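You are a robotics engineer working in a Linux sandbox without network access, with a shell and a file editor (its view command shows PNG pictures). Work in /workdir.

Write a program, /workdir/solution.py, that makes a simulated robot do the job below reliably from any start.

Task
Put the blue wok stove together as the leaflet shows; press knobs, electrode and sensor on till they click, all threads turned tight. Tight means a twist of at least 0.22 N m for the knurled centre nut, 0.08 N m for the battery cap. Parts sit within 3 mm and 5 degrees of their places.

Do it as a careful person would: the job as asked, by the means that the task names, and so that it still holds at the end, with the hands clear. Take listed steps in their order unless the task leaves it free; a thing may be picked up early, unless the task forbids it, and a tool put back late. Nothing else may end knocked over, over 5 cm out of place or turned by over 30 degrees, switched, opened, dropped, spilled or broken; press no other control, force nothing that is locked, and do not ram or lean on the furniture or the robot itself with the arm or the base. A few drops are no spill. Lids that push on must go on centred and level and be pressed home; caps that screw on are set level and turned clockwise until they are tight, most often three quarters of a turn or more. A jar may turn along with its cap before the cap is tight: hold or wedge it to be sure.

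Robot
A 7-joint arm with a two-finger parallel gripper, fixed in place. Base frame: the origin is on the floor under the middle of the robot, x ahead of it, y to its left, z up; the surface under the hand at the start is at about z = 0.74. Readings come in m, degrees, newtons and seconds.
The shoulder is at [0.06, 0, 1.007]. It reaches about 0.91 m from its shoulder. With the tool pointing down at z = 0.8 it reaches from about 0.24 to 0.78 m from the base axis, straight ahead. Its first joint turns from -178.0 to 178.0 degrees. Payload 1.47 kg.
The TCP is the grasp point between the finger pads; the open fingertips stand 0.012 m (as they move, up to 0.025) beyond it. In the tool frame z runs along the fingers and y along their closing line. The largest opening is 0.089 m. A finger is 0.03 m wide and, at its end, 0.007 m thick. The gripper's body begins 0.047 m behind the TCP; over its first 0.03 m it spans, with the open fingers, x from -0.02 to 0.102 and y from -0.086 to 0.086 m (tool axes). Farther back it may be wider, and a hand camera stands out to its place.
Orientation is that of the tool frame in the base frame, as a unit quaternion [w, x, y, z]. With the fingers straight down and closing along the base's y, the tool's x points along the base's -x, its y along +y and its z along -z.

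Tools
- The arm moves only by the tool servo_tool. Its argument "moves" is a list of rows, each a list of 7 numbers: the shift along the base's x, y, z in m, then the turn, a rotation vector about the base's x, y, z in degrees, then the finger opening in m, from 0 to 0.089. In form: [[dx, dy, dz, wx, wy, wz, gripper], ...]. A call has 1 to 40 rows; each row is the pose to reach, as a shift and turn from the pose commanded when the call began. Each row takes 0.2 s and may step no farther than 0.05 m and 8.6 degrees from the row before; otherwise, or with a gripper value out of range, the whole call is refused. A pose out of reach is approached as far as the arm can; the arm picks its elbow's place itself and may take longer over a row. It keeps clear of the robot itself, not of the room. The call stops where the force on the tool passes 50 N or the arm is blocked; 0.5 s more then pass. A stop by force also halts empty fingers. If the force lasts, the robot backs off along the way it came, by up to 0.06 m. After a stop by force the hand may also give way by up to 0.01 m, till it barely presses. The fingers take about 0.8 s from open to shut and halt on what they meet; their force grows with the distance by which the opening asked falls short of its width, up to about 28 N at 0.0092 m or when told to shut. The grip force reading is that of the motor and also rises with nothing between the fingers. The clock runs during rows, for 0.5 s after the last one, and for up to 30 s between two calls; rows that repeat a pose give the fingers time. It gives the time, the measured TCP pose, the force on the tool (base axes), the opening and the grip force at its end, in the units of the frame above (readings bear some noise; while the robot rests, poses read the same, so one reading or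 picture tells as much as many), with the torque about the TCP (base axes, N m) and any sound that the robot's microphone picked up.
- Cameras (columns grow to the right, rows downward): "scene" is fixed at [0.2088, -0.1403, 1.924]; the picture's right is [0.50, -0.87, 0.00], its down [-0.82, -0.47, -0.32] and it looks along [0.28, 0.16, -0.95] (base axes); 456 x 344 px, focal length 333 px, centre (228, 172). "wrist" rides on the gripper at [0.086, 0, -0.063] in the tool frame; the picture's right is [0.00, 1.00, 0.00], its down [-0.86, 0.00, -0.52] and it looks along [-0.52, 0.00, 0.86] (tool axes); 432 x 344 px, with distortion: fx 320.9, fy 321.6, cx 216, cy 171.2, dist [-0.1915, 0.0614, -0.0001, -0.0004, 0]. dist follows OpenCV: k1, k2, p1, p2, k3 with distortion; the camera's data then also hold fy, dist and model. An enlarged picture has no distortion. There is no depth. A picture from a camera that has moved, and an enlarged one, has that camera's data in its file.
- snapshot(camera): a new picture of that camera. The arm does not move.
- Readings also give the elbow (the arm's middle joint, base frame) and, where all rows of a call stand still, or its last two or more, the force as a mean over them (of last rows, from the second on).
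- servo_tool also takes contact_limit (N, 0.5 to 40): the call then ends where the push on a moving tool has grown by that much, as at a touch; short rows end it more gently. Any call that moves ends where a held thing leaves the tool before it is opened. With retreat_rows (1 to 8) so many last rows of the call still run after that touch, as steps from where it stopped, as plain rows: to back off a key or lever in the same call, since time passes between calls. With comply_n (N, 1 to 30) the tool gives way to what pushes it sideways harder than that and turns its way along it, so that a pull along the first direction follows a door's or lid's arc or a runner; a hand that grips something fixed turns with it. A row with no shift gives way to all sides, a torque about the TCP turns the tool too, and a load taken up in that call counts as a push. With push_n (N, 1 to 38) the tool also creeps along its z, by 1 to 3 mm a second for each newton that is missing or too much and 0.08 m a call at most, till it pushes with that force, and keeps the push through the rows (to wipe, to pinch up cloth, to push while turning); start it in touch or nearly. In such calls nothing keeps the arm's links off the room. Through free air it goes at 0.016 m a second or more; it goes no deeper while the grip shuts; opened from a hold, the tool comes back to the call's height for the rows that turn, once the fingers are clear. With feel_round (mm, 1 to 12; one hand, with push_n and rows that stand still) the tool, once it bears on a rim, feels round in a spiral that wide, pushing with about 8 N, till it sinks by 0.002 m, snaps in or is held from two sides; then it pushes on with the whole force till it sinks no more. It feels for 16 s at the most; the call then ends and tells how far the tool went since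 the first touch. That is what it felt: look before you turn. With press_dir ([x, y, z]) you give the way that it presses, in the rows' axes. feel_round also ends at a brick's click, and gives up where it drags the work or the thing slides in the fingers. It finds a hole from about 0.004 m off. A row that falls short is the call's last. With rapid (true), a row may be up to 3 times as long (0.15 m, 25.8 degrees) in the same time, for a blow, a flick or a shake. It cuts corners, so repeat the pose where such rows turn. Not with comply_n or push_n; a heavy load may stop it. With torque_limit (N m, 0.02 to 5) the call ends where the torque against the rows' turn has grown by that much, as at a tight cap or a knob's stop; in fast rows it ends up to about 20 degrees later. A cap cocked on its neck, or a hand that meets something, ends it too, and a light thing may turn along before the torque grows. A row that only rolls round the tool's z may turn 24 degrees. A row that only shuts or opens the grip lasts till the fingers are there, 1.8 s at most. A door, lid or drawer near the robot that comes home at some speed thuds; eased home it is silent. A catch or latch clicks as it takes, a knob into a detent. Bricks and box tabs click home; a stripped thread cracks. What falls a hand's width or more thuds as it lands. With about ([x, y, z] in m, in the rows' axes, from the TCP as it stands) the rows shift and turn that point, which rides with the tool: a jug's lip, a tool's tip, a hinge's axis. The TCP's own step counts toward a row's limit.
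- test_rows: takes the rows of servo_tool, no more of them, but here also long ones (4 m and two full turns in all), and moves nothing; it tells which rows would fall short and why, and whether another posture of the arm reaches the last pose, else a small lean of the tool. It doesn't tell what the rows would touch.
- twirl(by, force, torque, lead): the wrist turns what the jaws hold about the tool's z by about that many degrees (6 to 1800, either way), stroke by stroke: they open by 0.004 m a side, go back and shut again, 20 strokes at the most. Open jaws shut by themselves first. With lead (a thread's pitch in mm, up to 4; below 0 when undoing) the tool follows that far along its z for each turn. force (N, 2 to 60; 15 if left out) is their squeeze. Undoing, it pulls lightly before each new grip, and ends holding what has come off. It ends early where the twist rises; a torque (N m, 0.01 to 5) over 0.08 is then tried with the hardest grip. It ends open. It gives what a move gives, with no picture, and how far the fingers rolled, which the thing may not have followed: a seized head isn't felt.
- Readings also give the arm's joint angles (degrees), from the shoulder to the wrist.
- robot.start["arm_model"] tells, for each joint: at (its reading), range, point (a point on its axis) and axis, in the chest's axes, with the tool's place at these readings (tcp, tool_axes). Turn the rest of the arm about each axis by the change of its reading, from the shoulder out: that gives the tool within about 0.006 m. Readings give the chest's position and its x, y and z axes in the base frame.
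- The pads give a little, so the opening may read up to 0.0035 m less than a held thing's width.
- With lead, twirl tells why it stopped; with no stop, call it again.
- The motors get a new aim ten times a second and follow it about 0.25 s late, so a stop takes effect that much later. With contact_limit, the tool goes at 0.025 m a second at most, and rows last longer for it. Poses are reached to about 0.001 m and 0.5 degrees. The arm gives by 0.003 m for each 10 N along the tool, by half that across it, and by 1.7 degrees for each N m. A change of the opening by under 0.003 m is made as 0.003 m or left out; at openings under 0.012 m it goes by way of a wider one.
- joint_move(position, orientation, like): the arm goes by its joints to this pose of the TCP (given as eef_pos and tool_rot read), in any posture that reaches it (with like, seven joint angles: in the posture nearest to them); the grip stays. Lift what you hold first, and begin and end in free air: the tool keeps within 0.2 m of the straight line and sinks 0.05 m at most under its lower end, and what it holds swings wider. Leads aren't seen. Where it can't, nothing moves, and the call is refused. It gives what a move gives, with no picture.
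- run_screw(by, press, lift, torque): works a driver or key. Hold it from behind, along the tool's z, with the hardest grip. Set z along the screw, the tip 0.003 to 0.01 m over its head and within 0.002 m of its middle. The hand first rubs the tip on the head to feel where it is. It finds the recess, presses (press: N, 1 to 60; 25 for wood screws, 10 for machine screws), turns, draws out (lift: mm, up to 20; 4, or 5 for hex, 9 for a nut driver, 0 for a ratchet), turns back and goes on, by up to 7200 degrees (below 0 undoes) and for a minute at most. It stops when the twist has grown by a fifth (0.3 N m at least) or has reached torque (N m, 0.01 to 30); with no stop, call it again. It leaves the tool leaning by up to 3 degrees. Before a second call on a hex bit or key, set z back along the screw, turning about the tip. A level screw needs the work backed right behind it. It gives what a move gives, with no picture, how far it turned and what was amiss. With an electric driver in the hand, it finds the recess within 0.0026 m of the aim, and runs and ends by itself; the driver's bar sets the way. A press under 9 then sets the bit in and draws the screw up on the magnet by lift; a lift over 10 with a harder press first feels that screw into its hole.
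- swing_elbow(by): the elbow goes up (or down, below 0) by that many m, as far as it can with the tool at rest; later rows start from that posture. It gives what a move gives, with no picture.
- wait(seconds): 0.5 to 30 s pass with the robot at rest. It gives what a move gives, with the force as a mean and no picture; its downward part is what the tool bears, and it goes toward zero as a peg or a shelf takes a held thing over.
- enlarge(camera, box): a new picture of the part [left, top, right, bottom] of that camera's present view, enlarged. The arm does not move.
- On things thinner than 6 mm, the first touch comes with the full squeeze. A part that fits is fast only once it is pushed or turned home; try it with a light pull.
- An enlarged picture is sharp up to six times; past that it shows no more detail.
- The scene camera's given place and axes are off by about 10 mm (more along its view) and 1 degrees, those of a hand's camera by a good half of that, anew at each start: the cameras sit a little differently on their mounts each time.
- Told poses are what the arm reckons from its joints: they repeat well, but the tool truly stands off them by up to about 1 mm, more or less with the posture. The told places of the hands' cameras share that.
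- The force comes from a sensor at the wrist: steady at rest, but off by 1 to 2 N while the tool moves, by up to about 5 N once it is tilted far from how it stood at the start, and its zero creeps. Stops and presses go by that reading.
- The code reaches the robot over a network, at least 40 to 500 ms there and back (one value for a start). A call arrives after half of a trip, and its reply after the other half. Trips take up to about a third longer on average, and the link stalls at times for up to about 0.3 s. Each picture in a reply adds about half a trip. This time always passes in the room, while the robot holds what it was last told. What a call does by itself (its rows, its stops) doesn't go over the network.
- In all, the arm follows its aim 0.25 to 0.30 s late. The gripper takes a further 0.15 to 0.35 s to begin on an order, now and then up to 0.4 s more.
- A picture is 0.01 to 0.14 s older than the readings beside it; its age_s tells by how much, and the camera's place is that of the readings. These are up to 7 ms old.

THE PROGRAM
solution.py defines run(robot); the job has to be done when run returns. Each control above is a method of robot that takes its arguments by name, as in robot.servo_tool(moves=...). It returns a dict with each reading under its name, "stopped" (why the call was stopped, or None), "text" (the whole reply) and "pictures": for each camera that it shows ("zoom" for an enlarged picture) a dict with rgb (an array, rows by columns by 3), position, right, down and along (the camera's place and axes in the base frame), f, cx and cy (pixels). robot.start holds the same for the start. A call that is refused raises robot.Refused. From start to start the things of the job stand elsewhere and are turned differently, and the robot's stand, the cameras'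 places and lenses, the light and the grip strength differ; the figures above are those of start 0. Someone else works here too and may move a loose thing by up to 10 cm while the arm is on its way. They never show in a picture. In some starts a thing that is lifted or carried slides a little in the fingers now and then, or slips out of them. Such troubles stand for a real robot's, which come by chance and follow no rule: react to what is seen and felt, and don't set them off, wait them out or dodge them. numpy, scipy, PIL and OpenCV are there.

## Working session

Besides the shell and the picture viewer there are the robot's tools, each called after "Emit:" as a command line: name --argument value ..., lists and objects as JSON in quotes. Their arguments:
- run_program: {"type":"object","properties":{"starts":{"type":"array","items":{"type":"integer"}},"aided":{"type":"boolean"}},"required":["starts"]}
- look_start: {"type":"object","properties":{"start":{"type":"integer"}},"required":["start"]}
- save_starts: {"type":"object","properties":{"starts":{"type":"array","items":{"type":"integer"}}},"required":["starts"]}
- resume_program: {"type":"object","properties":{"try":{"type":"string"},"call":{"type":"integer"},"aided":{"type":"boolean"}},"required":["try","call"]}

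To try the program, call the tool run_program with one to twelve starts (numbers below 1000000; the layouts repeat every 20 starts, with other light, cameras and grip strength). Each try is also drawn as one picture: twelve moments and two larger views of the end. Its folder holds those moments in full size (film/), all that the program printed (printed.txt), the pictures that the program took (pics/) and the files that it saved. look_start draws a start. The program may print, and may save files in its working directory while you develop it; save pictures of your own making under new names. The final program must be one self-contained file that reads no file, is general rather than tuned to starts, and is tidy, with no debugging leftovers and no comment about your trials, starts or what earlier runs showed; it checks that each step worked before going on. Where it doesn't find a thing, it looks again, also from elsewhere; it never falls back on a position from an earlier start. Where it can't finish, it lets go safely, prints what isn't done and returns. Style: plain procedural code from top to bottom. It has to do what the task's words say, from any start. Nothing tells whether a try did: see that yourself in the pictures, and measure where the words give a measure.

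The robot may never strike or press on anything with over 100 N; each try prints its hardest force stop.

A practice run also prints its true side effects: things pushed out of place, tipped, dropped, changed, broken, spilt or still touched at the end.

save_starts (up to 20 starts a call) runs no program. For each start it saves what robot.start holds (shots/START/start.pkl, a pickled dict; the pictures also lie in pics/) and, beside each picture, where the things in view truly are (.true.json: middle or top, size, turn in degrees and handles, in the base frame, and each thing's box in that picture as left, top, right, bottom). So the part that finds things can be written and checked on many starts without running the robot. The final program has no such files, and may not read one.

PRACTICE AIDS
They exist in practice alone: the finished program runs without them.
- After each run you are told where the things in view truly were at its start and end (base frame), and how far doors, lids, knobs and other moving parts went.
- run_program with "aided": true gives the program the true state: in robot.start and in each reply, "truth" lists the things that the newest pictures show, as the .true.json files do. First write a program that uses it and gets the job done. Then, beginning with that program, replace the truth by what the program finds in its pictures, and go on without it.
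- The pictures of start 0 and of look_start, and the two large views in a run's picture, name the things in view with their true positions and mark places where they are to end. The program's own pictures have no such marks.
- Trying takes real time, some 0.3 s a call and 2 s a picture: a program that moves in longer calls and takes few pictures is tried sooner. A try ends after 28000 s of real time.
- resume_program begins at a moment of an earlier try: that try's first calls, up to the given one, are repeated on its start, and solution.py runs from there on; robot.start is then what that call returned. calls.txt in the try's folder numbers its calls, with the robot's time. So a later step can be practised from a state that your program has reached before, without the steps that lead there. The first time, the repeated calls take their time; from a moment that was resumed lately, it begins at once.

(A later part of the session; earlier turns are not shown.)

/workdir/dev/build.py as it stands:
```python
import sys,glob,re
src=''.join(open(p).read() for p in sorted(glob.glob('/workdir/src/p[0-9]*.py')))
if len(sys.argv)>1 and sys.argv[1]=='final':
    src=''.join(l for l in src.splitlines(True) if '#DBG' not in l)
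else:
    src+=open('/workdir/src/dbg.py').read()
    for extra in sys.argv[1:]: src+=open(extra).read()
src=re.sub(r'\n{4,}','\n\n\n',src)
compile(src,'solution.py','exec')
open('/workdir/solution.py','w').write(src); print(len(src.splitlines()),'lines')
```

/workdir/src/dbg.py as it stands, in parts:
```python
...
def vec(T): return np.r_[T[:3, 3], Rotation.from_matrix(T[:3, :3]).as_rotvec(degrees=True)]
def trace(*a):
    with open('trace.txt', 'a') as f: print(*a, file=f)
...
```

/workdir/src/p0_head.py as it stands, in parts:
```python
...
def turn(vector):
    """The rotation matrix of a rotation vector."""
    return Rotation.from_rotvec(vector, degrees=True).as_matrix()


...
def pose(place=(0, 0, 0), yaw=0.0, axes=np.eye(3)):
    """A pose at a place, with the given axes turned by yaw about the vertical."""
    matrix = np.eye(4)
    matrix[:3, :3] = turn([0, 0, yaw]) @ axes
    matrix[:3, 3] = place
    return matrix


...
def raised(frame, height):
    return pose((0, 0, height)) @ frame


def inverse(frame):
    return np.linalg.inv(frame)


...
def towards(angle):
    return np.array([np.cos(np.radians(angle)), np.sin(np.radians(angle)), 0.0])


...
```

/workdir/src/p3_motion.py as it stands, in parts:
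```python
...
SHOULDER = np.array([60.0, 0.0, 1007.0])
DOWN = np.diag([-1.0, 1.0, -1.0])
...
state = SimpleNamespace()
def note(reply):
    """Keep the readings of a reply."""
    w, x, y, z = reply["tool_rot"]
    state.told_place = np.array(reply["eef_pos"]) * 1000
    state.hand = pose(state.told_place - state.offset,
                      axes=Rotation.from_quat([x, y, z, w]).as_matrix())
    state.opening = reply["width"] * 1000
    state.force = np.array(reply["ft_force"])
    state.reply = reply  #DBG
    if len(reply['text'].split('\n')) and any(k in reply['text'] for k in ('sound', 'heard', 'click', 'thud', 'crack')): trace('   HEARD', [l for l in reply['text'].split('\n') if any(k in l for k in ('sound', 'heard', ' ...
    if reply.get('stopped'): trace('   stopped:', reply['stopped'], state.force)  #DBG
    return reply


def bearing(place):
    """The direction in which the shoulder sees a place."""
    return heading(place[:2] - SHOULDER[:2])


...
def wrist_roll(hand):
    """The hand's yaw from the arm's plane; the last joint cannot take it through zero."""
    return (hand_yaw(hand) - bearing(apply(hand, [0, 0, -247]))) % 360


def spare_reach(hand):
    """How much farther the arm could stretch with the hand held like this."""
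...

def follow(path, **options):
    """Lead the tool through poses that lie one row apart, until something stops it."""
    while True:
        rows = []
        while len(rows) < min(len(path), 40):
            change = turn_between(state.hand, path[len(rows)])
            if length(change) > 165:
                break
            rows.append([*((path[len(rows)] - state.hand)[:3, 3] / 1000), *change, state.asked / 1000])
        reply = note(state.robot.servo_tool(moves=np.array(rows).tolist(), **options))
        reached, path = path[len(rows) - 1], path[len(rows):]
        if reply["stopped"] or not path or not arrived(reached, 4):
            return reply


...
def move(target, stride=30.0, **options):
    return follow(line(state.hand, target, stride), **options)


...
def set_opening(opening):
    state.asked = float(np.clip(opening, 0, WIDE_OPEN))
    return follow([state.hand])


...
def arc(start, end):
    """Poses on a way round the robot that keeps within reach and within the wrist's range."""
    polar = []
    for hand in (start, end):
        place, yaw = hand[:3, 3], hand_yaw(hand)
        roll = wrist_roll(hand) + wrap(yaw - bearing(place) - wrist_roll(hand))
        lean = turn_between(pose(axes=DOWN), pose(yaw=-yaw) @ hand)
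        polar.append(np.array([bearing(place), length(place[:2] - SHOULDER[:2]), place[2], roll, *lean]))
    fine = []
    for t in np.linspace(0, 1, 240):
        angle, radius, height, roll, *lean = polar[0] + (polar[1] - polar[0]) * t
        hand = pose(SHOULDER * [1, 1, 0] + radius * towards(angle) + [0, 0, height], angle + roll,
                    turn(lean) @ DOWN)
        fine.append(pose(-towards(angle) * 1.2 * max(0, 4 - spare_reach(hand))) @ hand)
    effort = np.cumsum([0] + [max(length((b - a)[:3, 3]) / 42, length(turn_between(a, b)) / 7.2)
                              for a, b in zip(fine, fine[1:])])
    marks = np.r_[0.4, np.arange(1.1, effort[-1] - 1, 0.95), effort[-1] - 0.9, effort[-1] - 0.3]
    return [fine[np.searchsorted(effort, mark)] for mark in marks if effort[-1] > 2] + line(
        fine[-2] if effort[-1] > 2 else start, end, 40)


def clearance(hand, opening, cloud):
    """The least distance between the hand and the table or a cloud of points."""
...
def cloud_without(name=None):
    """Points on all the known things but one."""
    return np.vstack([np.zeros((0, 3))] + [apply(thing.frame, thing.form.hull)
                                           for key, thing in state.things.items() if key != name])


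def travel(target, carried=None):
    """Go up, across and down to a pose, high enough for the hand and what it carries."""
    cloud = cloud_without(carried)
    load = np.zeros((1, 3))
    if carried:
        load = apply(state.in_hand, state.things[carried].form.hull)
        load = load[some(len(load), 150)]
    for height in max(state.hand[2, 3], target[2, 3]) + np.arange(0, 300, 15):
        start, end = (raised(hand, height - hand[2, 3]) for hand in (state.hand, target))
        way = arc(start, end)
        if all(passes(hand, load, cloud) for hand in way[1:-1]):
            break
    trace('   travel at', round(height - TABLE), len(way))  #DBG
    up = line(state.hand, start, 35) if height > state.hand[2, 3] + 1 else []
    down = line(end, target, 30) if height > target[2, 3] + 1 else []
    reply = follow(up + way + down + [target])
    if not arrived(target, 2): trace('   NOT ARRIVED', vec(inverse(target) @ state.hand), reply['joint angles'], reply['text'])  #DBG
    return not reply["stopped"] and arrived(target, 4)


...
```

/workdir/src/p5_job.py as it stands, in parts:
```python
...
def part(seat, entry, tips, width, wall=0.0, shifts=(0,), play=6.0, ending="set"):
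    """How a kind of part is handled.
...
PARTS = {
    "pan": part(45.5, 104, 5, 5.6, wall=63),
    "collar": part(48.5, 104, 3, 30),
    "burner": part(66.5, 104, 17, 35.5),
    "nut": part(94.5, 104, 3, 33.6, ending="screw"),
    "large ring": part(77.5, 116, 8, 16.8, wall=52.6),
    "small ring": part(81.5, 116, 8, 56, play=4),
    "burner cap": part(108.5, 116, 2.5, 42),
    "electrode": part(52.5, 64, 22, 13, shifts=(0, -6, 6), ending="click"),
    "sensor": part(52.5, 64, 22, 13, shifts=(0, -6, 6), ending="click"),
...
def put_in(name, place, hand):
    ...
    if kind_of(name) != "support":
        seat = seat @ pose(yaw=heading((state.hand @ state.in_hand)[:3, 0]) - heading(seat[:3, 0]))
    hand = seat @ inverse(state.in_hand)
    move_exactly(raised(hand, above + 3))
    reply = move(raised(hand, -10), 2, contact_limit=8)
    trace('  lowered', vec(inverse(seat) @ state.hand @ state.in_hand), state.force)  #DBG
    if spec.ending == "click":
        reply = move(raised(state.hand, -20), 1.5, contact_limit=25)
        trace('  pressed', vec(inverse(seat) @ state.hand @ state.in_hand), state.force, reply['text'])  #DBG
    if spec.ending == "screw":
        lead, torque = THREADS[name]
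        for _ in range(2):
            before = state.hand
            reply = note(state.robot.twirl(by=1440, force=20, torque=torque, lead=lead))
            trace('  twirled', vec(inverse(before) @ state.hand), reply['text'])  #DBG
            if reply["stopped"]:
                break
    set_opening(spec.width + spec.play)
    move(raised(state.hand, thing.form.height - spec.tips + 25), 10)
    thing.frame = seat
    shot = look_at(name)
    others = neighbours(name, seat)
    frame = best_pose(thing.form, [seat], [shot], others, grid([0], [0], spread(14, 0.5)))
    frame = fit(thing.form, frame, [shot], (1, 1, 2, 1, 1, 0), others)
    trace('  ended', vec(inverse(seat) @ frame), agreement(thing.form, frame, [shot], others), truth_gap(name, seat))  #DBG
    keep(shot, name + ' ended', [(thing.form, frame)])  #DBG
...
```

```bash
cd /workdir && ls; ls tmp | head -80; cat runs/012_start0/trace.txt | cut -c1-220 | tail -120
```

```text
dev
pics
runs
shots
solution.py
src
start0
tmp
a.png
b.png
cal.pkl
col.pkl
m2.pkl
m3.pkl
scenes0.png
scenes10.png
  shut 15.9 28.2 [-0.3  1.4 -0.1] [ 0.04  0.14 -0.47 -0.1  -0.06  0.25]
  held [ 0.02  0.52  0.2   0.11  0.03 -0.1 ] free [-0.37  0.1   0.48  0.03 -0.37  0.05] 0.59
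  lifted 15.9 [ 0.1  0.9 -3.9] [-0.03, 0.18, 0.0]
   travel at 178 13
  stove [-0.31  0.02  0.03] 0.6 width 15.9
  slide [ 0.1   0.06 -0.25 -0.13 -0.31 -0.01] 0.69 TRUE [0.61 1.05 0.25] tilt 0 z [129, 156]
   stopped: stopped in row 23: the force on the tool changed by as much as was asked; the commanded pose now lies on the row's line, as far along as the tool got [ 0.2  0.3 -2.4]
  lowered [ 0.36 -0.21  1.66 -0.23 -0.03 -0.04] [ 0.2  0.3 -2.4]
  ended [ 0.08 -0.38  1.53 -0.14  0.   -0.  ] [0.58] TRUE [-0.4   0.69  1.5 ] tilt 0 z [79, 105]
== small ring 352.4
  plan small ring [0.0, 0.0, 0.0, 190.0, 217.0, 19.9, 2.3] 10.3
   travel at 155 7
  hover [ 0.12 -0.14  0.  ] 0.65 TRUE [-0.02  0.36  0.  ] tilt 0 z [0, 20]
  down [ 0.67 -0.58  0.23  0.17 -0.19  0.09] [-0.1  0.4 -0.1]
  shut 55.5 27.6 [-0.1  0.5  0. ] [ 0.67 -0.58  0.23  0.17 -0.19  0.09]
  held [-0.85  0.12 -0.21 -0.17  0.15 -0.18] free [-0.05 -0.    0.07  0.01 -0.27 -0.  ] 0.51
  lifted 55.5 [-0.1  0.3 -1.9] [-0.04, -0.01, 0.0]
   travel at 175 8
  stove [-0.05  0.28  0.05] 0.64 width 55.5
  slide [-0.12 -0.    0.07  0.02 -0.09  0.  ] 0.66 TRUE [ 0.44  0.78 -0.02] tilt 0 z [130, 150]
   stopped: stopped in row 22: the force on the tool changed by as much as was asked; the commanded pose now lies on the row's line, as far along as the tool got [-0.3  0.4  0.2]
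  lowered [ 1.3  -0.12  1.15  0.01 -0.11 -0.02] [-0.3  0.4  0.2]
  ended [ 0.62 -0.36  1.06 -0.08  0.38 -0.  ] [0.67] TRUE [0.63 0.44 1.5 ] tilt 0 z [83, 103]
== burner cap 387.5
  plan burner cap [0.0, 0.0, 0.0, 140.0, 177.0, 15.4, 8.2] 4.1
   travel at 164 17
  hover [ 0.08 -0.4   0.  ] 0.7 TRUE [0.56 1.   0.12] tilt 0 z [0, 16]
  down [-0.13  0.03 -0.21 -0.36  0.07 -0.25] [ 0.1  0.7 -0.1]
  shut 41.4 28.4 [-0.2  0.8  0.3] [-0.32  0.15 -0.11 -0.41 -0.03  0.  ]
  held [ 0.83  0.31 -0.1   0.36  0.14  0.01] free [-1.    0.01  1.02  0.04 -0.59 -0.  ] 0.73
  lifted 41.4 [ 0.   0.5 -0.6] [-0.07, 0.0, 0.0]
   travel at 171 11
  stove [ 0.36 -0.07 -0.05] 0.47 width 41.4
  slide [-0.46 -0.09  0.37 -0.11 -0.26 -0.  ] 0.66 TRUE [-0.12  0.37 -0.03] tilt 1 z [130, 146]
   stopped: stopped in row 9: the force on the tool changed by as much as was asked; the commanded pose now lies on the row's line, as far along as the tool got [0.  0.8 0.8]
  lowered [-0.04 -0.16  0.39 -0.14  0.03  0.05] [0.  0.8 0.8]
  ended [-0.35  0.28  0.03  0.24  0.07 -0.  ] [0.79] TRUE [0.29 0.54 0.63] tilt 0 z [109, 125]
== electrode 419.9
  plan electrode [0.0, 0.0, -6.0, 179.0, 257.0, 11.1, 7.8] 6.0
   travel at 173 10
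  hover [-0.25 -0.24 -0.  ] 0.61 TRUE [0.49 1.03 0.  ] tilt 0 z [8, 64]
  down [-0.11  0.36  0.64  0.11 -0.04  0.05] [0.2 0.3 0. ]
  shut 12.9 28.2 [0.1 0.4 0.3] [-0.11  0.36  0.44  0.04  0.11  0.05]
  held [-0.39  0.14 -0.23 -0.12 -0.09 -0.14] free [-0.32 -0.    0.25  0.03 -0.85  0.  ] 0.18
  lifted 12.9 [-0.1  0.3 -0.2] [-0.05, -0.01, -0.01]
   travel at 200 21
  stove [-0.39  0.33 -0.03] 0.55 width 12.9
  slide [ 0.43  0.01 -0.33  0.14 -0.39  0.  ] 0.21 TRUE [0.97 0.28 0.31] tilt 0 z [78, 134]
   stopped: stopped in row 10: the force on the tool changed by as much as was asked; the commanded pose now lies on the row's line, as far along as the tool got [-0.5  0.5  1.3]
  lowered [-0.42  0.11  1.59  0.09 -0.01 -0.  ] [-0.5  0.5  1.3]
   HEARD ['heard: snap']
   stopped: stopped in row 10: the force on the tool changed by as much as was asked; the commanded pose now lies on the row's line, as far along as the tool got [-0.3  0.5  1. ]
  pressed [-0.18  0.03  0.32  0.33 -0.1  -0.  ] [-0.3  0.5  1. ] clock: 456.6
eef_pos: [0.5599, 0.1145, 0.8379]
tool_rot: [0.0, 0.706, 0.708, 0.002]
ft_force: [-0.3, 0.5, 1.0]
wrist_torque: [-0.15, -0.01, 0.0]
width: 0.0129
grasp_force: 28.5
joint angles: [1.1, 18.0, 12.4, 117.2, -5.1, 45.2, -73.7]
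elbow: [0.1991, 0.0141, 1.2698]
joints allow a turn about the tool's z of: [260.0, -130.0]
chest position: [-0.0001, 0.0002, 1.0071]
chest axes: [[1.0, 0.0, 0.0], [0.0, 1.0, 0.0], [0.0, 0.0, 1.0]]
heard: snap
stopped in row 10: the force on the tool changed by as much as was asked; the commanded pose now lies on the row's line, as far along as the tool got
  ended [ 0.22 -0.05  0.15  0.44 -0.47 -0.  ] [0.57] TRUE [ 0.61  0.18 -0.5 ] tilt 0 z [52, 108]
== sensor 460.5
  plan sensor [0.0, 0.0, -6.0, 184.0, 96.0, 11.1, 7.1] 6.3
   travel at 173 21
  hover [-0.09 -0.1  -0.  ] 0.68 TRUE [0.84 0.89 0.  ] tilt 0 z [8, 64]
  down [-0.72 -0.13 -0.49  0.11 -0.04  0.05] [0.2 0.3 0.2]
  shut 12.9 27.7 [0.2 0.5 0.2] [-0.8  -0.08 -0.39  0.11 -0.04  0.16]
  held [ 0.87  0.12 -0.17 -0.13 -0.06 -0.28] free [-0.61 -0.01  0.42  0.06 -0.73  0.  ] 0.51
  lifted 12.9 [0.2 0.5 0.1] [-0.08, 0.03, -0.01]
   travel at 170 10
  stove [-0.25 -0.79  0.08] 0.62 width 12.9
  slide [ 0.08 -0.01 -0.1   0.03 -0.4   0.  ] 0.46 TRUE [ 0.41  1.54 -0.56] tilt 0 z [78, 135]
   stopped: stopped in row 11: the force on the tool changed by as much as was asked; the commanded pose now lies on the row's line, as far along as the tool got [-0.1  0.5  1.3]
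  lowered [ 0.09 -0.03  1.26  0.48  0.25  0.04] [-0.1  0.5  1.3]
   HEARD ['heard: snap']
   stopped: stopped in row 10: the force on the tool changed by as much as was asked; the commanded pose now lies on the row's line, as far along as the tool got [-0.4  0.3 -0.2]
  pressed [-0.01  0.01 -0.24  0.39  0.01  0.04] [-0.4  0.3 -0.2] clock: 497.6
eef_pos: [0.5602, -0.0532, 0.838]
tool_rot: [0.002, 0.708, -0.706, 0.0]
ft_force: [-0.4, 0.3, -0.2]
wrist_torque: [0.01, -0.04, 0.0]
width: 0.0129
grasp_force: 28.0
joint angles: [3.2, 16.3, -9.6, 119.2, 3.5, 44.9, 81.4]
elbow: [0.1921, -0.0009, 1.274]
joints allow a turn about the tool's z of: [100.0, -270.0]
chest position: [-0.0001, 0.0002, 1.0071]
chest axes: [[1.0, 0.0, 0.0], [0.0, 1.0, 0.0], [0.0, 0.0, 1.0]]
heard: snap
stopped in row 10: the force on the tool changed by as much as was asked; the commanded pose now lies on the row's line, as far along as the tool got
  ended [ 0.4   0.49 -0.28  0.61 -0.55  0.  ] [0.41] TRUE [ 0.84  0.97 -0.5 ] tilt 0 z [52, 108]
== shield 501.2
  plan shield [0.0, -1.0, 0.0, 201.0, 242.0, 25.0, 14.3] 3.3
   travel at 173 24
  hover [-0.01  0.35  0.  ] 0.77 TRUE [0.09 0.02 0.  ] tilt 0 z [0, 60]
  down [-0.06 -0.03  0.64  0.06 -0.1  -0.26] [0.2 0.5 0.2]
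  shut 4.1 25.9 [-0.2  0.6  0.3] [-0.42  0.76  0.24  0.1   0.06 -0.1 ]
  held [ 0.16  0.23 -0.31 -0.09 -0.01  0.07] free [-0.1   0.04  0.18 -0.22 -0.27  0.03] 0.67
  lifted 4.1 [ 0.   0.4 -2.7] [0.08, 0.24, 0.0]
   travel at 211 13
   NOT ARRIVED [403.11  -1.98  -5.09   0.07  -0.09   9.79] [35.1, 65.4, 19.0, 23.3, -17.2, 92.5, -17.8] clock: 522.4
eef_pos: [0.6064, 0.4418, 0.9249]
tool_rot: [0.0, 0.865, 0.502, -0.001]
ft_force: [0.2, 0.8, -3.0]
wrist_torque: [0.03, 0.28, -0.01]
width: 0.0041
grasp_force: 25.7
joint angles: [35.1, 65.4, 19.0, 23.3, -17.2, 92.5, -17.8]
elbow: [0.2849, 0.179, 1.084]
out of reach, approached as far as the arm can: row 4 (row 4: the arm is stretched; short by 0.025 m and 0.0 degrees)
joints allow a turn about the tool's z of: [200.0, -160.0]
chest position: [-0.0001, 0.0002, 1.0071]
chest axes: [[1.0, 0.0, 0.0], [0.0, 1.0, 0.0], [0.0, 0.0, 1.0]]
END 522.4 cpu 44
```

View /workdir/start0/pics/000_scene.png

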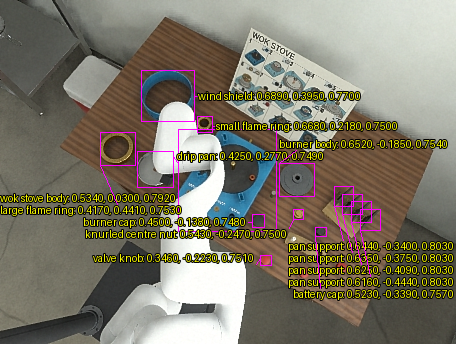

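```bash
cd /workdir; ls pics runs shots dev | head -100
```

```text
dev:
build.py
kept.py
lib0.py
m1.py
m2.py
m3.py
m4.py
m5.py
m6.py
m7.py
m8.py
met.py
mont.py
off.py

pics:

runs:
002_start0
003_start0
004_start0
005_start0
006_start0
007_start0
008_start0
009_start0
010_start0
010_start1
010_start2
010_start3
010_start4
010_start5
010_start6
010_start7
010_start8
010_start9
011_start10
011_start11
011_start12
011_start13
011_start14
011_start15
011_start16
011_start17
011_start18
011_start19
012_start0

shots:
0
1
10
11
12
13
14
15
16
17
18
19
2
3
4
5
6
7
8
9
```

```bash
cd /workdir && ls runs/002_start0 runs/002_start0/pics runs/003_start0/pics runs/004_start0/pics | head -120
```

```text
runs/002_start0:
calls.txt
film
film.png
pics
printed.txt
solution.py

runs/002_start0/pics:
000_scene.json
000_scene.png
000_wrist.json
000_wrist.png
001_zoom.json
001_zoom.png
002_zoom.json
002_zoom.png
003_zoom.json
003_zoom.png
004_zoom.json
004_zoom.png
005_zoom.json
005_zoom.png
006_zoom.json
006_zoom.png
007_zoom.json
007_zoom.png
008_zoom.json
008_zoom.png
009_zoom.json
009_zoom.png
010_zoom.json
010_zoom.png
013_wrist.json
013_wrist.png

runs/003_start0/pics:
000_scene.json
000_scene.png
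000_wrist.json
000_wrist.png
003_wrist.json
003_wrist.png

runs/004_start0/pics:
000_scene.json
000_scene.png
000_wrist.json
000_wrist.png
003_wrist.json
003_wrist.png
004_zoom.json
004_zoom.png
005_zoom.json
005_zoom.png
007_zoom.json
007_zoom.png
008_zoom.json
008_zoom.png
009_zoom.json
009_zoom.png
010_zoom.json
010_zoom.png
011_zoom.json
011_zoom.png
012_zoom.json
012_zoom.png
013_zoom.json
013_zoom.png
014_zoom.json
014_zoom.png
015_zoom.json
015_zoom.png
016_zoom.json
016_zoom.png
018_zoom.json
018_zoom.png
019_zoom.json
019_zoom.png
020_zoom.json
020_zoom.png
```

```bash
cd /workdir && python3 - <<'E'
import cv2,glob,numpy as np
fs=sorted(glob.glob('runs/004_start0/pics/*zoom.png'))
ims=[cv2.resize(cv2.imread(f),(324,258)) for f in fs]
for i,f in zip(ims,fs): cv2.putText(i,f[-12:-9],(3,15),0,0.5,(0,0,255),1)
while len(ims)%4: ims.append(ims[0]*0)
cv2.imwrite('tmp/a.png',np.vstack([np.hstack(ims[i:i+4]) for i in range(0,len(ims),4)]))
E
```

```text
(no output)
```

View /workdir/tmp/a.png

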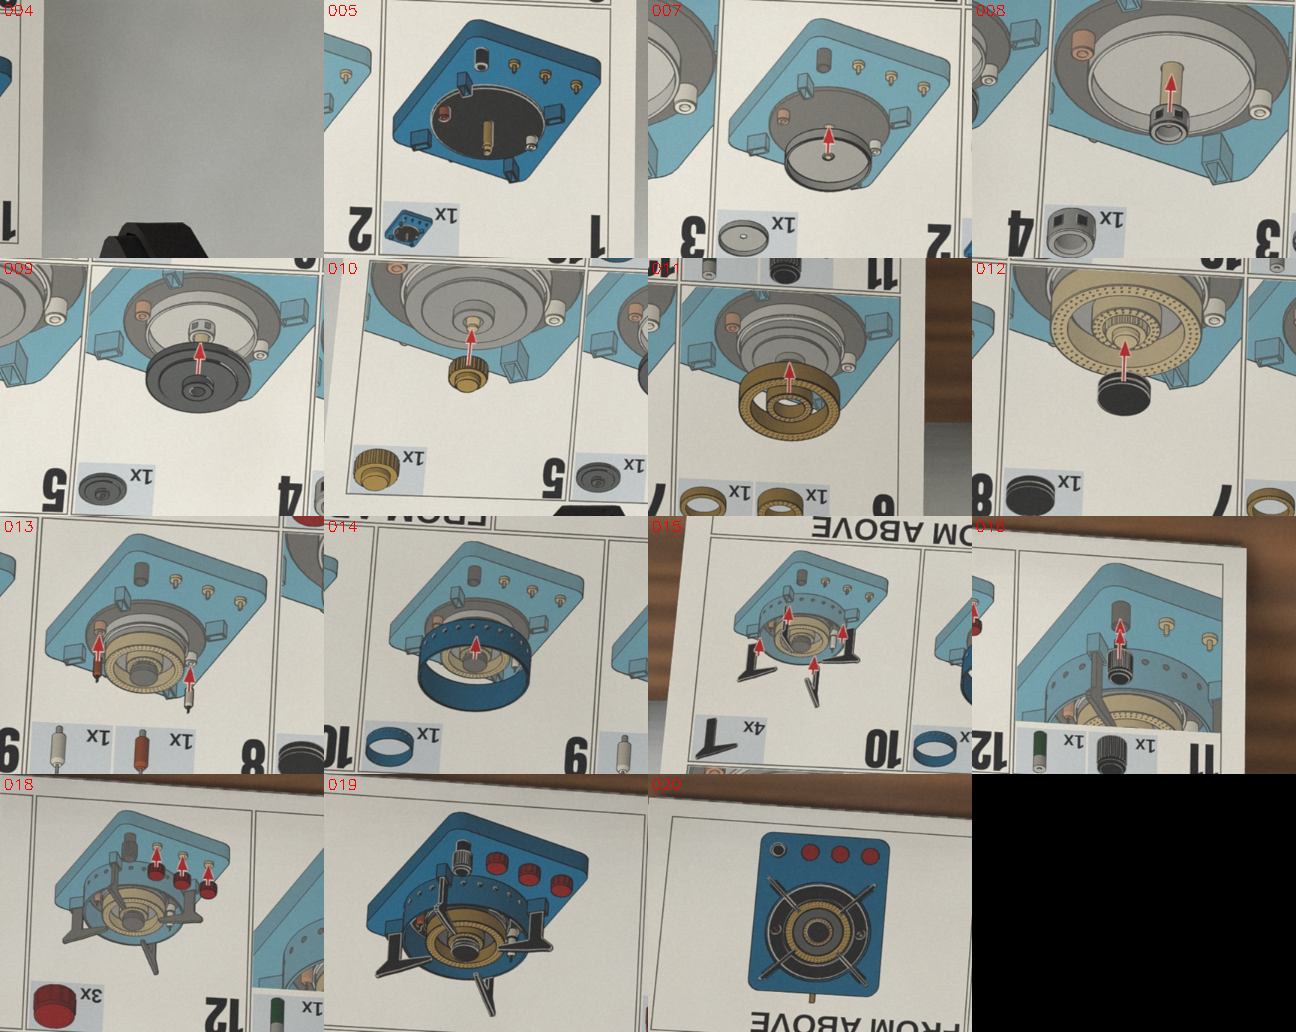

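```bash
cd /workdir && python3 - <<'E'
import re
p=open('src/p3_motion.py').read()
p=p.replace('''def follow(path, **options):''','''def within_reach(hand):
    """A pose drawn in towards the robot as far as the arm's length demands."""
    return pose(-towards(bearing(hand[:3, 3])) * 1.2 * max(0, 4 - spare_reach(hand))) @ hand


def follow(path, **options):''')
p=p.replace('''        hand = pose(SHOULDER * [1, 1, 0] + radius * towards(angle) + [0, 0, height], angle + roll,
                    turn(lean) @ DOWN)
        fine.append(pose(-towards(angle) * 1.2 * max(0, 4 - spare_reach(hand))) @ hand)
''','''        place = SHOULDER * [1, 1, 0] + radius * towards(angle) + [0, 0, height]
        fine.append(within_reach(pose(place, angle + roll, turn(lean) @ DOWN)))
''')
p=p.replace('''        fine[-2] if effort[-1] > 2 else start, end, 40)''','''        fine[-2 if effort[-1] > 2 else 0], fine[-1], 40)''')
p=p.replace('''    reply = follow(up + way + down + [target])''','''    reply = follow([within_reach(hand) for hand in up + way + down] + [target])''')
open('src/p3_motion.py','w').write(p)
p=open('src/p5_job.py').read()
for a,b in (('"pan": part(45.5','"pan": part(46'),('part(48.5','part(49'),('part(66.5','part(67'),('part(94.5','part(95'),('part(77.5','part(79'),('part(81.5','part(83'),('part(108.5','part(109'),('part(52.5','part(52.3')):
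    p=p.replace(a,b)
p=p.replace('''        for _ in range(2):
            before = state.hand
            reply = note(state.robot.twirl(by=1440, force=20, torque=torque, lead=lead))
            trace('  twirled', vec(inverse(before) @ state.hand), reply['text'])  #DBG
            if reply["stopped"]:
                break
''','''        for _ in range(2 if name == "nut" else 0):
            before = state.hand
            reply = note(state.robot.twirl(by=1440, force=20, torque=torque, lead=lead))
            trace('  twirled', vec(inverse(before) @ state.hand), reply['text'].split('\\n')[-3:])  #DBG
            if reply["stopped"]:
                break
        if name != "nut":
            cloud = cloud_without(name)
            rolls = np.arange(-180, 181, 10)
            gaps = [clearance(state.hand @ pose(yaw=r), spec.width + 10, cloud) for r in rolls]
            trace('  sweep', wrist_roll(state.hand), np.round(gaps))
            first = state.hand
            ok = [r for r in rolls[:-11] if min(gaps[(r + 180) // 10:(r + 180) // 10 + 11]) > 2 and 15 < wrist_roll(first) - r - 100 and wrist_roll(first) - r < 345]
            begin = first @ pose(yaw=min(ok, key=abs))
            for _ in range(20):
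                set_opening(spec.width + 8)
                move(raised(begin, state.hand[2, 3] - begin[2, 3]))
                before = state.hand
                reply = note(state.robot.twirl(by=100, force=20, torque=torque, lead=lead))
                trace('  twirled', vec(inverse(before) @ state.hand), state.force, reply['text'].split('\\n')[-3:])  #DBG
                if reply["stopped"]:
                    break
''')
p=p.replace("state.force, reply['text'])  #DBG","state.force)  #DBG")
open('src/p5_job.py','w').write(p)
E
python3 dev/build.py
```

```text
1401 lines
```

Emit:
run_program --starts '[0,6,9,10]' --aided true

```text
start 0: the program ran to its end; ended at 974 s after 424 calls; force stops 0; side effects: none; picture: runs/013_start0/film.png
truly, at the start (base frame, m): wok stove body middle [0.534, 0.03, 0.792], turned -90.0 degrees; drip pan middle [0.425, 0.277, 0.749], turned -9.0 degrees; air collar middle [0.546, 0.216, 0.749], turned -117.0 degrees; burner body middle [0.652, -0.185, 0.754], turned -91.0 degrees; large flame ring middle [0.417, 0.441, 0.753], turned 102.0 degrees; small flame ring middle [0.668, 0.218, 0.75], turned -83.0 degrees; burner cap middle [0.45, -0.138, 0.748], turned 16.0 degrees; wind shield middle [0.689, 0.395, 0.77], turned 23.0 degrees; igniter battery middle [0.553, -0.138, 0.765], turned -33.0 degrees; pan support middle [0.644, -0.34, 0.803], turned -15.0 degrees; pan support middle [0.635, -0.375, 0.803], turned -15.0 degrees; pan support middle [0.625, -0.409, 0.803], turned -15.0 degrees; pan support middle [0.616, -0.444, 0.803], turned -15.0 degrees; knurled centre nut middle [0.543, -0.247, 0.75], turned -177.0 degrees; battery cap middle [0.523, -0.339, 0.757], turned 107.0 degrees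; valve knob middle [0.346, -0.223, 0.751], turned 158.0 degrees
truly, at the end (base frame, m): wok stove body middle [0.534, 0.03, 0.792], turned -90.0 degrees; drip pan middle [0.56, 0.029, 0.795], turned -30.0 degrees; burner body middle [0.56, 0.031, 0.821], turned -68.0 degrees; large flame ring middle [0.56, 0.03, 0.832], turned 52.0 degrees; small flame ring middle [0.56, 0.03, 0.833], turned -73.0 degrees; burner cap middle [0.56, 0.03, 0.857], turned 76.0 degrees; wind shield middle [0.561, 0.03, 0.81], turned 33.0 degrees; pan support middle [0.629, 0.099, 0.831], turned 45.0 degrees; pan support middle [0.629, -0.039, 0.831], turned -45.0 degrees; pan support middle [0.491, 0.098, 0.831], turned 135.0 degrees; pan support middle [0.491, -0.039, 0.831], turned -134.0 degrees; battery cap middle [0.405, -0.056, 0.821], turned 130.0 degrees; valve knob middle [0.405, 0.115, 0.798], turned -110.0 degrees; valve knob middle [0.405, 0.059, 0.797], turned 60.0 degrees; valve knob middle [0.405, 0.003, 0.798], turned -126.0 degrees; pin block middle [0.454, -0.319, 0.75], turned -86.0 degrees

start 6: the program ran to its end; ended at 994 s after 473 calls; force stops 0; side effects: none; picture: runs/013_start6/film.png
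truly, at the start (base frame, m): wok stove body middle [0.465, -0.284, 0.792], turned -141.0 degrees; drip pan middle [0.521, 0.002, 0.749], turned -132.0 degrees; air collar middle [0.61, -0.078, 0.749], turned -127.0 degrees; burner body middle [0.317, -0.482, 0.754], turned -145.0 degrees; large flame ring middle [0.681, 0.116, 0.753], turned -153.0 degrees; small flame ring middle [0.633, -0.174, 0.75], turned -101.0 degrees; burner cap middle [0.284, -0.154, 0.748], turned -130.0 degrees; wind shield middle [0.819, -0.096, 0.77], turned -114.0 degrees; igniter battery middle [0.285, -0.342, 0.765], turned 122.0 degrees; pan support middle [0.284, -0.612, 0.803], turned -60.0 degrees; pan support middle [0.253, -0.63, 0.803], turned -60.0 degrees; pan support middle [0.222, -0.648, 0.803], turned -60.0 degrees; pan support middle [0.191, -0.666, 0.803], turned -60.0 degrees; knurled centre nut middle [0.227, -0.21, 0.75], turned -130.0 degrees; battery cap middle [0.017, -0.406, 0.757], turned -175.0 degrees; valve knob middle [0.186, -0.529, 0.751], turned 107.0 degrees
truly, at the end (base frame, m): wok stove body middle [0.465, -0.284, 0.792], turned -141.0 degrees; drip pan middle [0.48, -0.303, 0.795], turned -164.0 degrees; burner body middle [0.481, -0.304, 0.821], turned -117.0 degrees; large flame ring middle [0.48, -0.304, 0.832], turned 158.0 degrees; small flame ring middle [0.481, -0.304, 0.833], turned -52.0 degrees; burner cap middle [0.481, -0.305, 0.857], turned -141.0 degrees; wind shield middle [0.481, -0.305, 0.81], turned -46.0 degrees; pan support middle [0.578, -0.315, 0.831], turned -6.0 degrees; pan support middle [0.47, -0.401, 0.831], turned -97.0 degrees; pan support middle [0.491, -0.207, 0.831], turned 83.0 degrees; pan support middle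 [0.384, -0.293, 0.831], turned 174.0 degrees; battery cap middle [0.317, -0.237, 0.821], turned -114.0 degrees; valve knob middle [0.407, -0.165, 0.798], turned 88.0 degrees; valve knob middle [0.363, -0.2, 0.798], turned -85.0 degrees; valve knob middle [0.45, -0.13, 0.798], turned 24.0 degrees; pin block middle [0.129, -0.431, 0.75], turned -141.0 degrees

start 9: the program ran to its end; ended at 871 s after 451 calls; force stops 0; side effects: none; picture: runs/013_start9/film.png
truly, at the start (base frame, m): wok stove body middle [0.525, 0.074, 0.792], turned -89.0 degrees; drip pan middle [0.415, 0.311, 0.749], turned -82.0 degrees; air collar middle [0.66, 0.241, 0.749], turned 76.0 degrees; burner body middle [0.662, -0.135, 0.754], turned -2.0 degrees; large flame ring middle [0.434, 0.479, 0.753], turned 108.0 degrees; small flame ring middle [0.574, 0.249, 0.75], turned 109.0 degrees; burner cap middle [0.496, -0.171, 0.748], turned 51.0 degrees; wind shield middle [0.673, 0.454, 0.77], turned -19.0 degrees; igniter battery middle [0.373, -0.1, 0.765], turned -117.0 degrees; pan support middle [0.663, -0.282, 0.803], turned 11.0 degrees; pan support middle [0.67, -0.317, 0.803], turned 11.0 degrees; pan support middle [0.677, -0.353, 0.803], turned 11.0 degrees; pan support middle [0.684, -0.388, 0.803], turned 11.0 degrees; knurled centre nut middle [0.398, -0.403, 0.75], turned -66.0 degrees; spark electrode middle [0.552, -0.264, 0.776], turned -88.0 degrees; flame sensor middle [0.554, -0.313, 0.776], turned -88.0 degrees
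truly, at the end (base frame, m): wok stove body middle [0.525, 0.074, 0.792], turned -89.0 degrees; drip pan middle [0.551, 0.074, 0.795], turned -101.0 degrees; burner body middle [0.662, -0.134, 0.754], turned -1.0 degrees; large flame ring middle [0.55, 0.072, 0.802], turned 58.0 degrees; small flame ring middle [0.552, 0.075, 0.799], turned 70.0 degrees; burner cap middle [0.552, 0.075, 0.857], turned 82.0 degrees; wind shield middle [0.552, 0.074, 0.81], turned -29.0 degrees; pan support middle [0.602, 0.23, 0.76], turned 86.0 degrees; pan support middle [0.621, 0.006, 0.831], turned -44.0 degrees; pan support middle [0.489, 0.015, 0.836], turned -159.0 degrees; battery cap middle [0.397, -0.013, 0.821], turned 120.0 degrees; valve knob middle [0.396, 0.102, 0.798], turned -70.0 degrees; valve knob middle [0.397, 0.046, 0.798], turned -17.0 degrees; valve knob middle [0.395, 0.158, 0.798], turned -63.0 degrees; pin block middle [0.554, -0.313, 0.75], turned -88.0 degrees

start 10: the program ran to its end; ended at 890 s after 433 calls; force stops 0; side effects: none; picture: runs/013_start10/film.png
truly, at the start (base frame, m): wok stove body middle [0.478, 0.135, 0.792], turned -91.0 degrees; drip pan middle [0.425, 0.374, 0.749], turned -112.0 degrees; air collar middle [0.342, 0.494, 0.749], turned 2.0 degrees; burner body middle [0.536, -0.076, 0.754], turned -92.0 degrees; large flame ring middle [0.387, 0.635, 0.753], turned -86.0 degrees; small flame ring middle [0.606, 0.317, 0.75], turned -42.0 degrees; burner cap middle [0.399, -0.031, 0.748], turned 17.0 degrees; wind shield middle [0.718, 0.52, 0.77], turned -136.0 degrees; pan support middle [0.693, -0.202, 0.803], turned -22.0 degrees; pan support middle [0.679, -0.235, 0.803], turned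 -22.0 degrees; pan support middle [0.665, -0.268, 0.803], turned -22.0 degrees; pan support middle [0.652, -0.302, 0.803], turned -22.0 degrees; knurled centre nut middle [0.418, -0.287, 0.75], turned -164.0 degrees; battery cap middle [0.296, -0.053, 0.757], turned 115.0 degrees; valve knob middle [0.428, -0.12, 0.751], turned 160.0 degrees; valve knob middle [0.385, -0.191, 0.751], turned -167.0 degrees
truly, at the end (base frame, m): wok stove body middle [0.478, 0.135, 0.792], turned -91.0 degrees; drip pan middle [0.504, 0.134, 0.795], turned -134.0 degrees; burner body middle [0.504, 0.134, 0.821], turned -62.0 degrees; large flame ring middle [0.505, 0.134, 0.832], turned -137.0 degrees; small flame ring middle [0.505, 0.135, 0.833], turned -24.0 degrees; burner cap middle [0.505, 0.134, 0.857], turned 106.0 degrees; wind shield middle [0.502, 0.131, 0.826], turned -159.0 degrees; pan support middle [0.435, 0.067, 0.839], turned -136.0 degrees; pan support middle [0.572, 0.064, 0.831], turned -46.0 degrees; pan support middle [0.574, 0.202, 0.831], turned 44.0 degrees; pan support middle [0.437, 0.204, 0.831], turned 133.0 degrees; battery cap middle [0.348, 0.051, 0.821], turned 135.0 degrees; valve knob middle [0.351, 0.222, 0.798], turned -131.0 degrees; valve knob middle [0.35, 0.166, 0.798], turned 172.0 degrees; valve knob middle [0.349, 0.11, 0.798], turned 162.0 degrees; pin block middle [0.515, -0.227, 0.75], turned -107.0 degrees
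```

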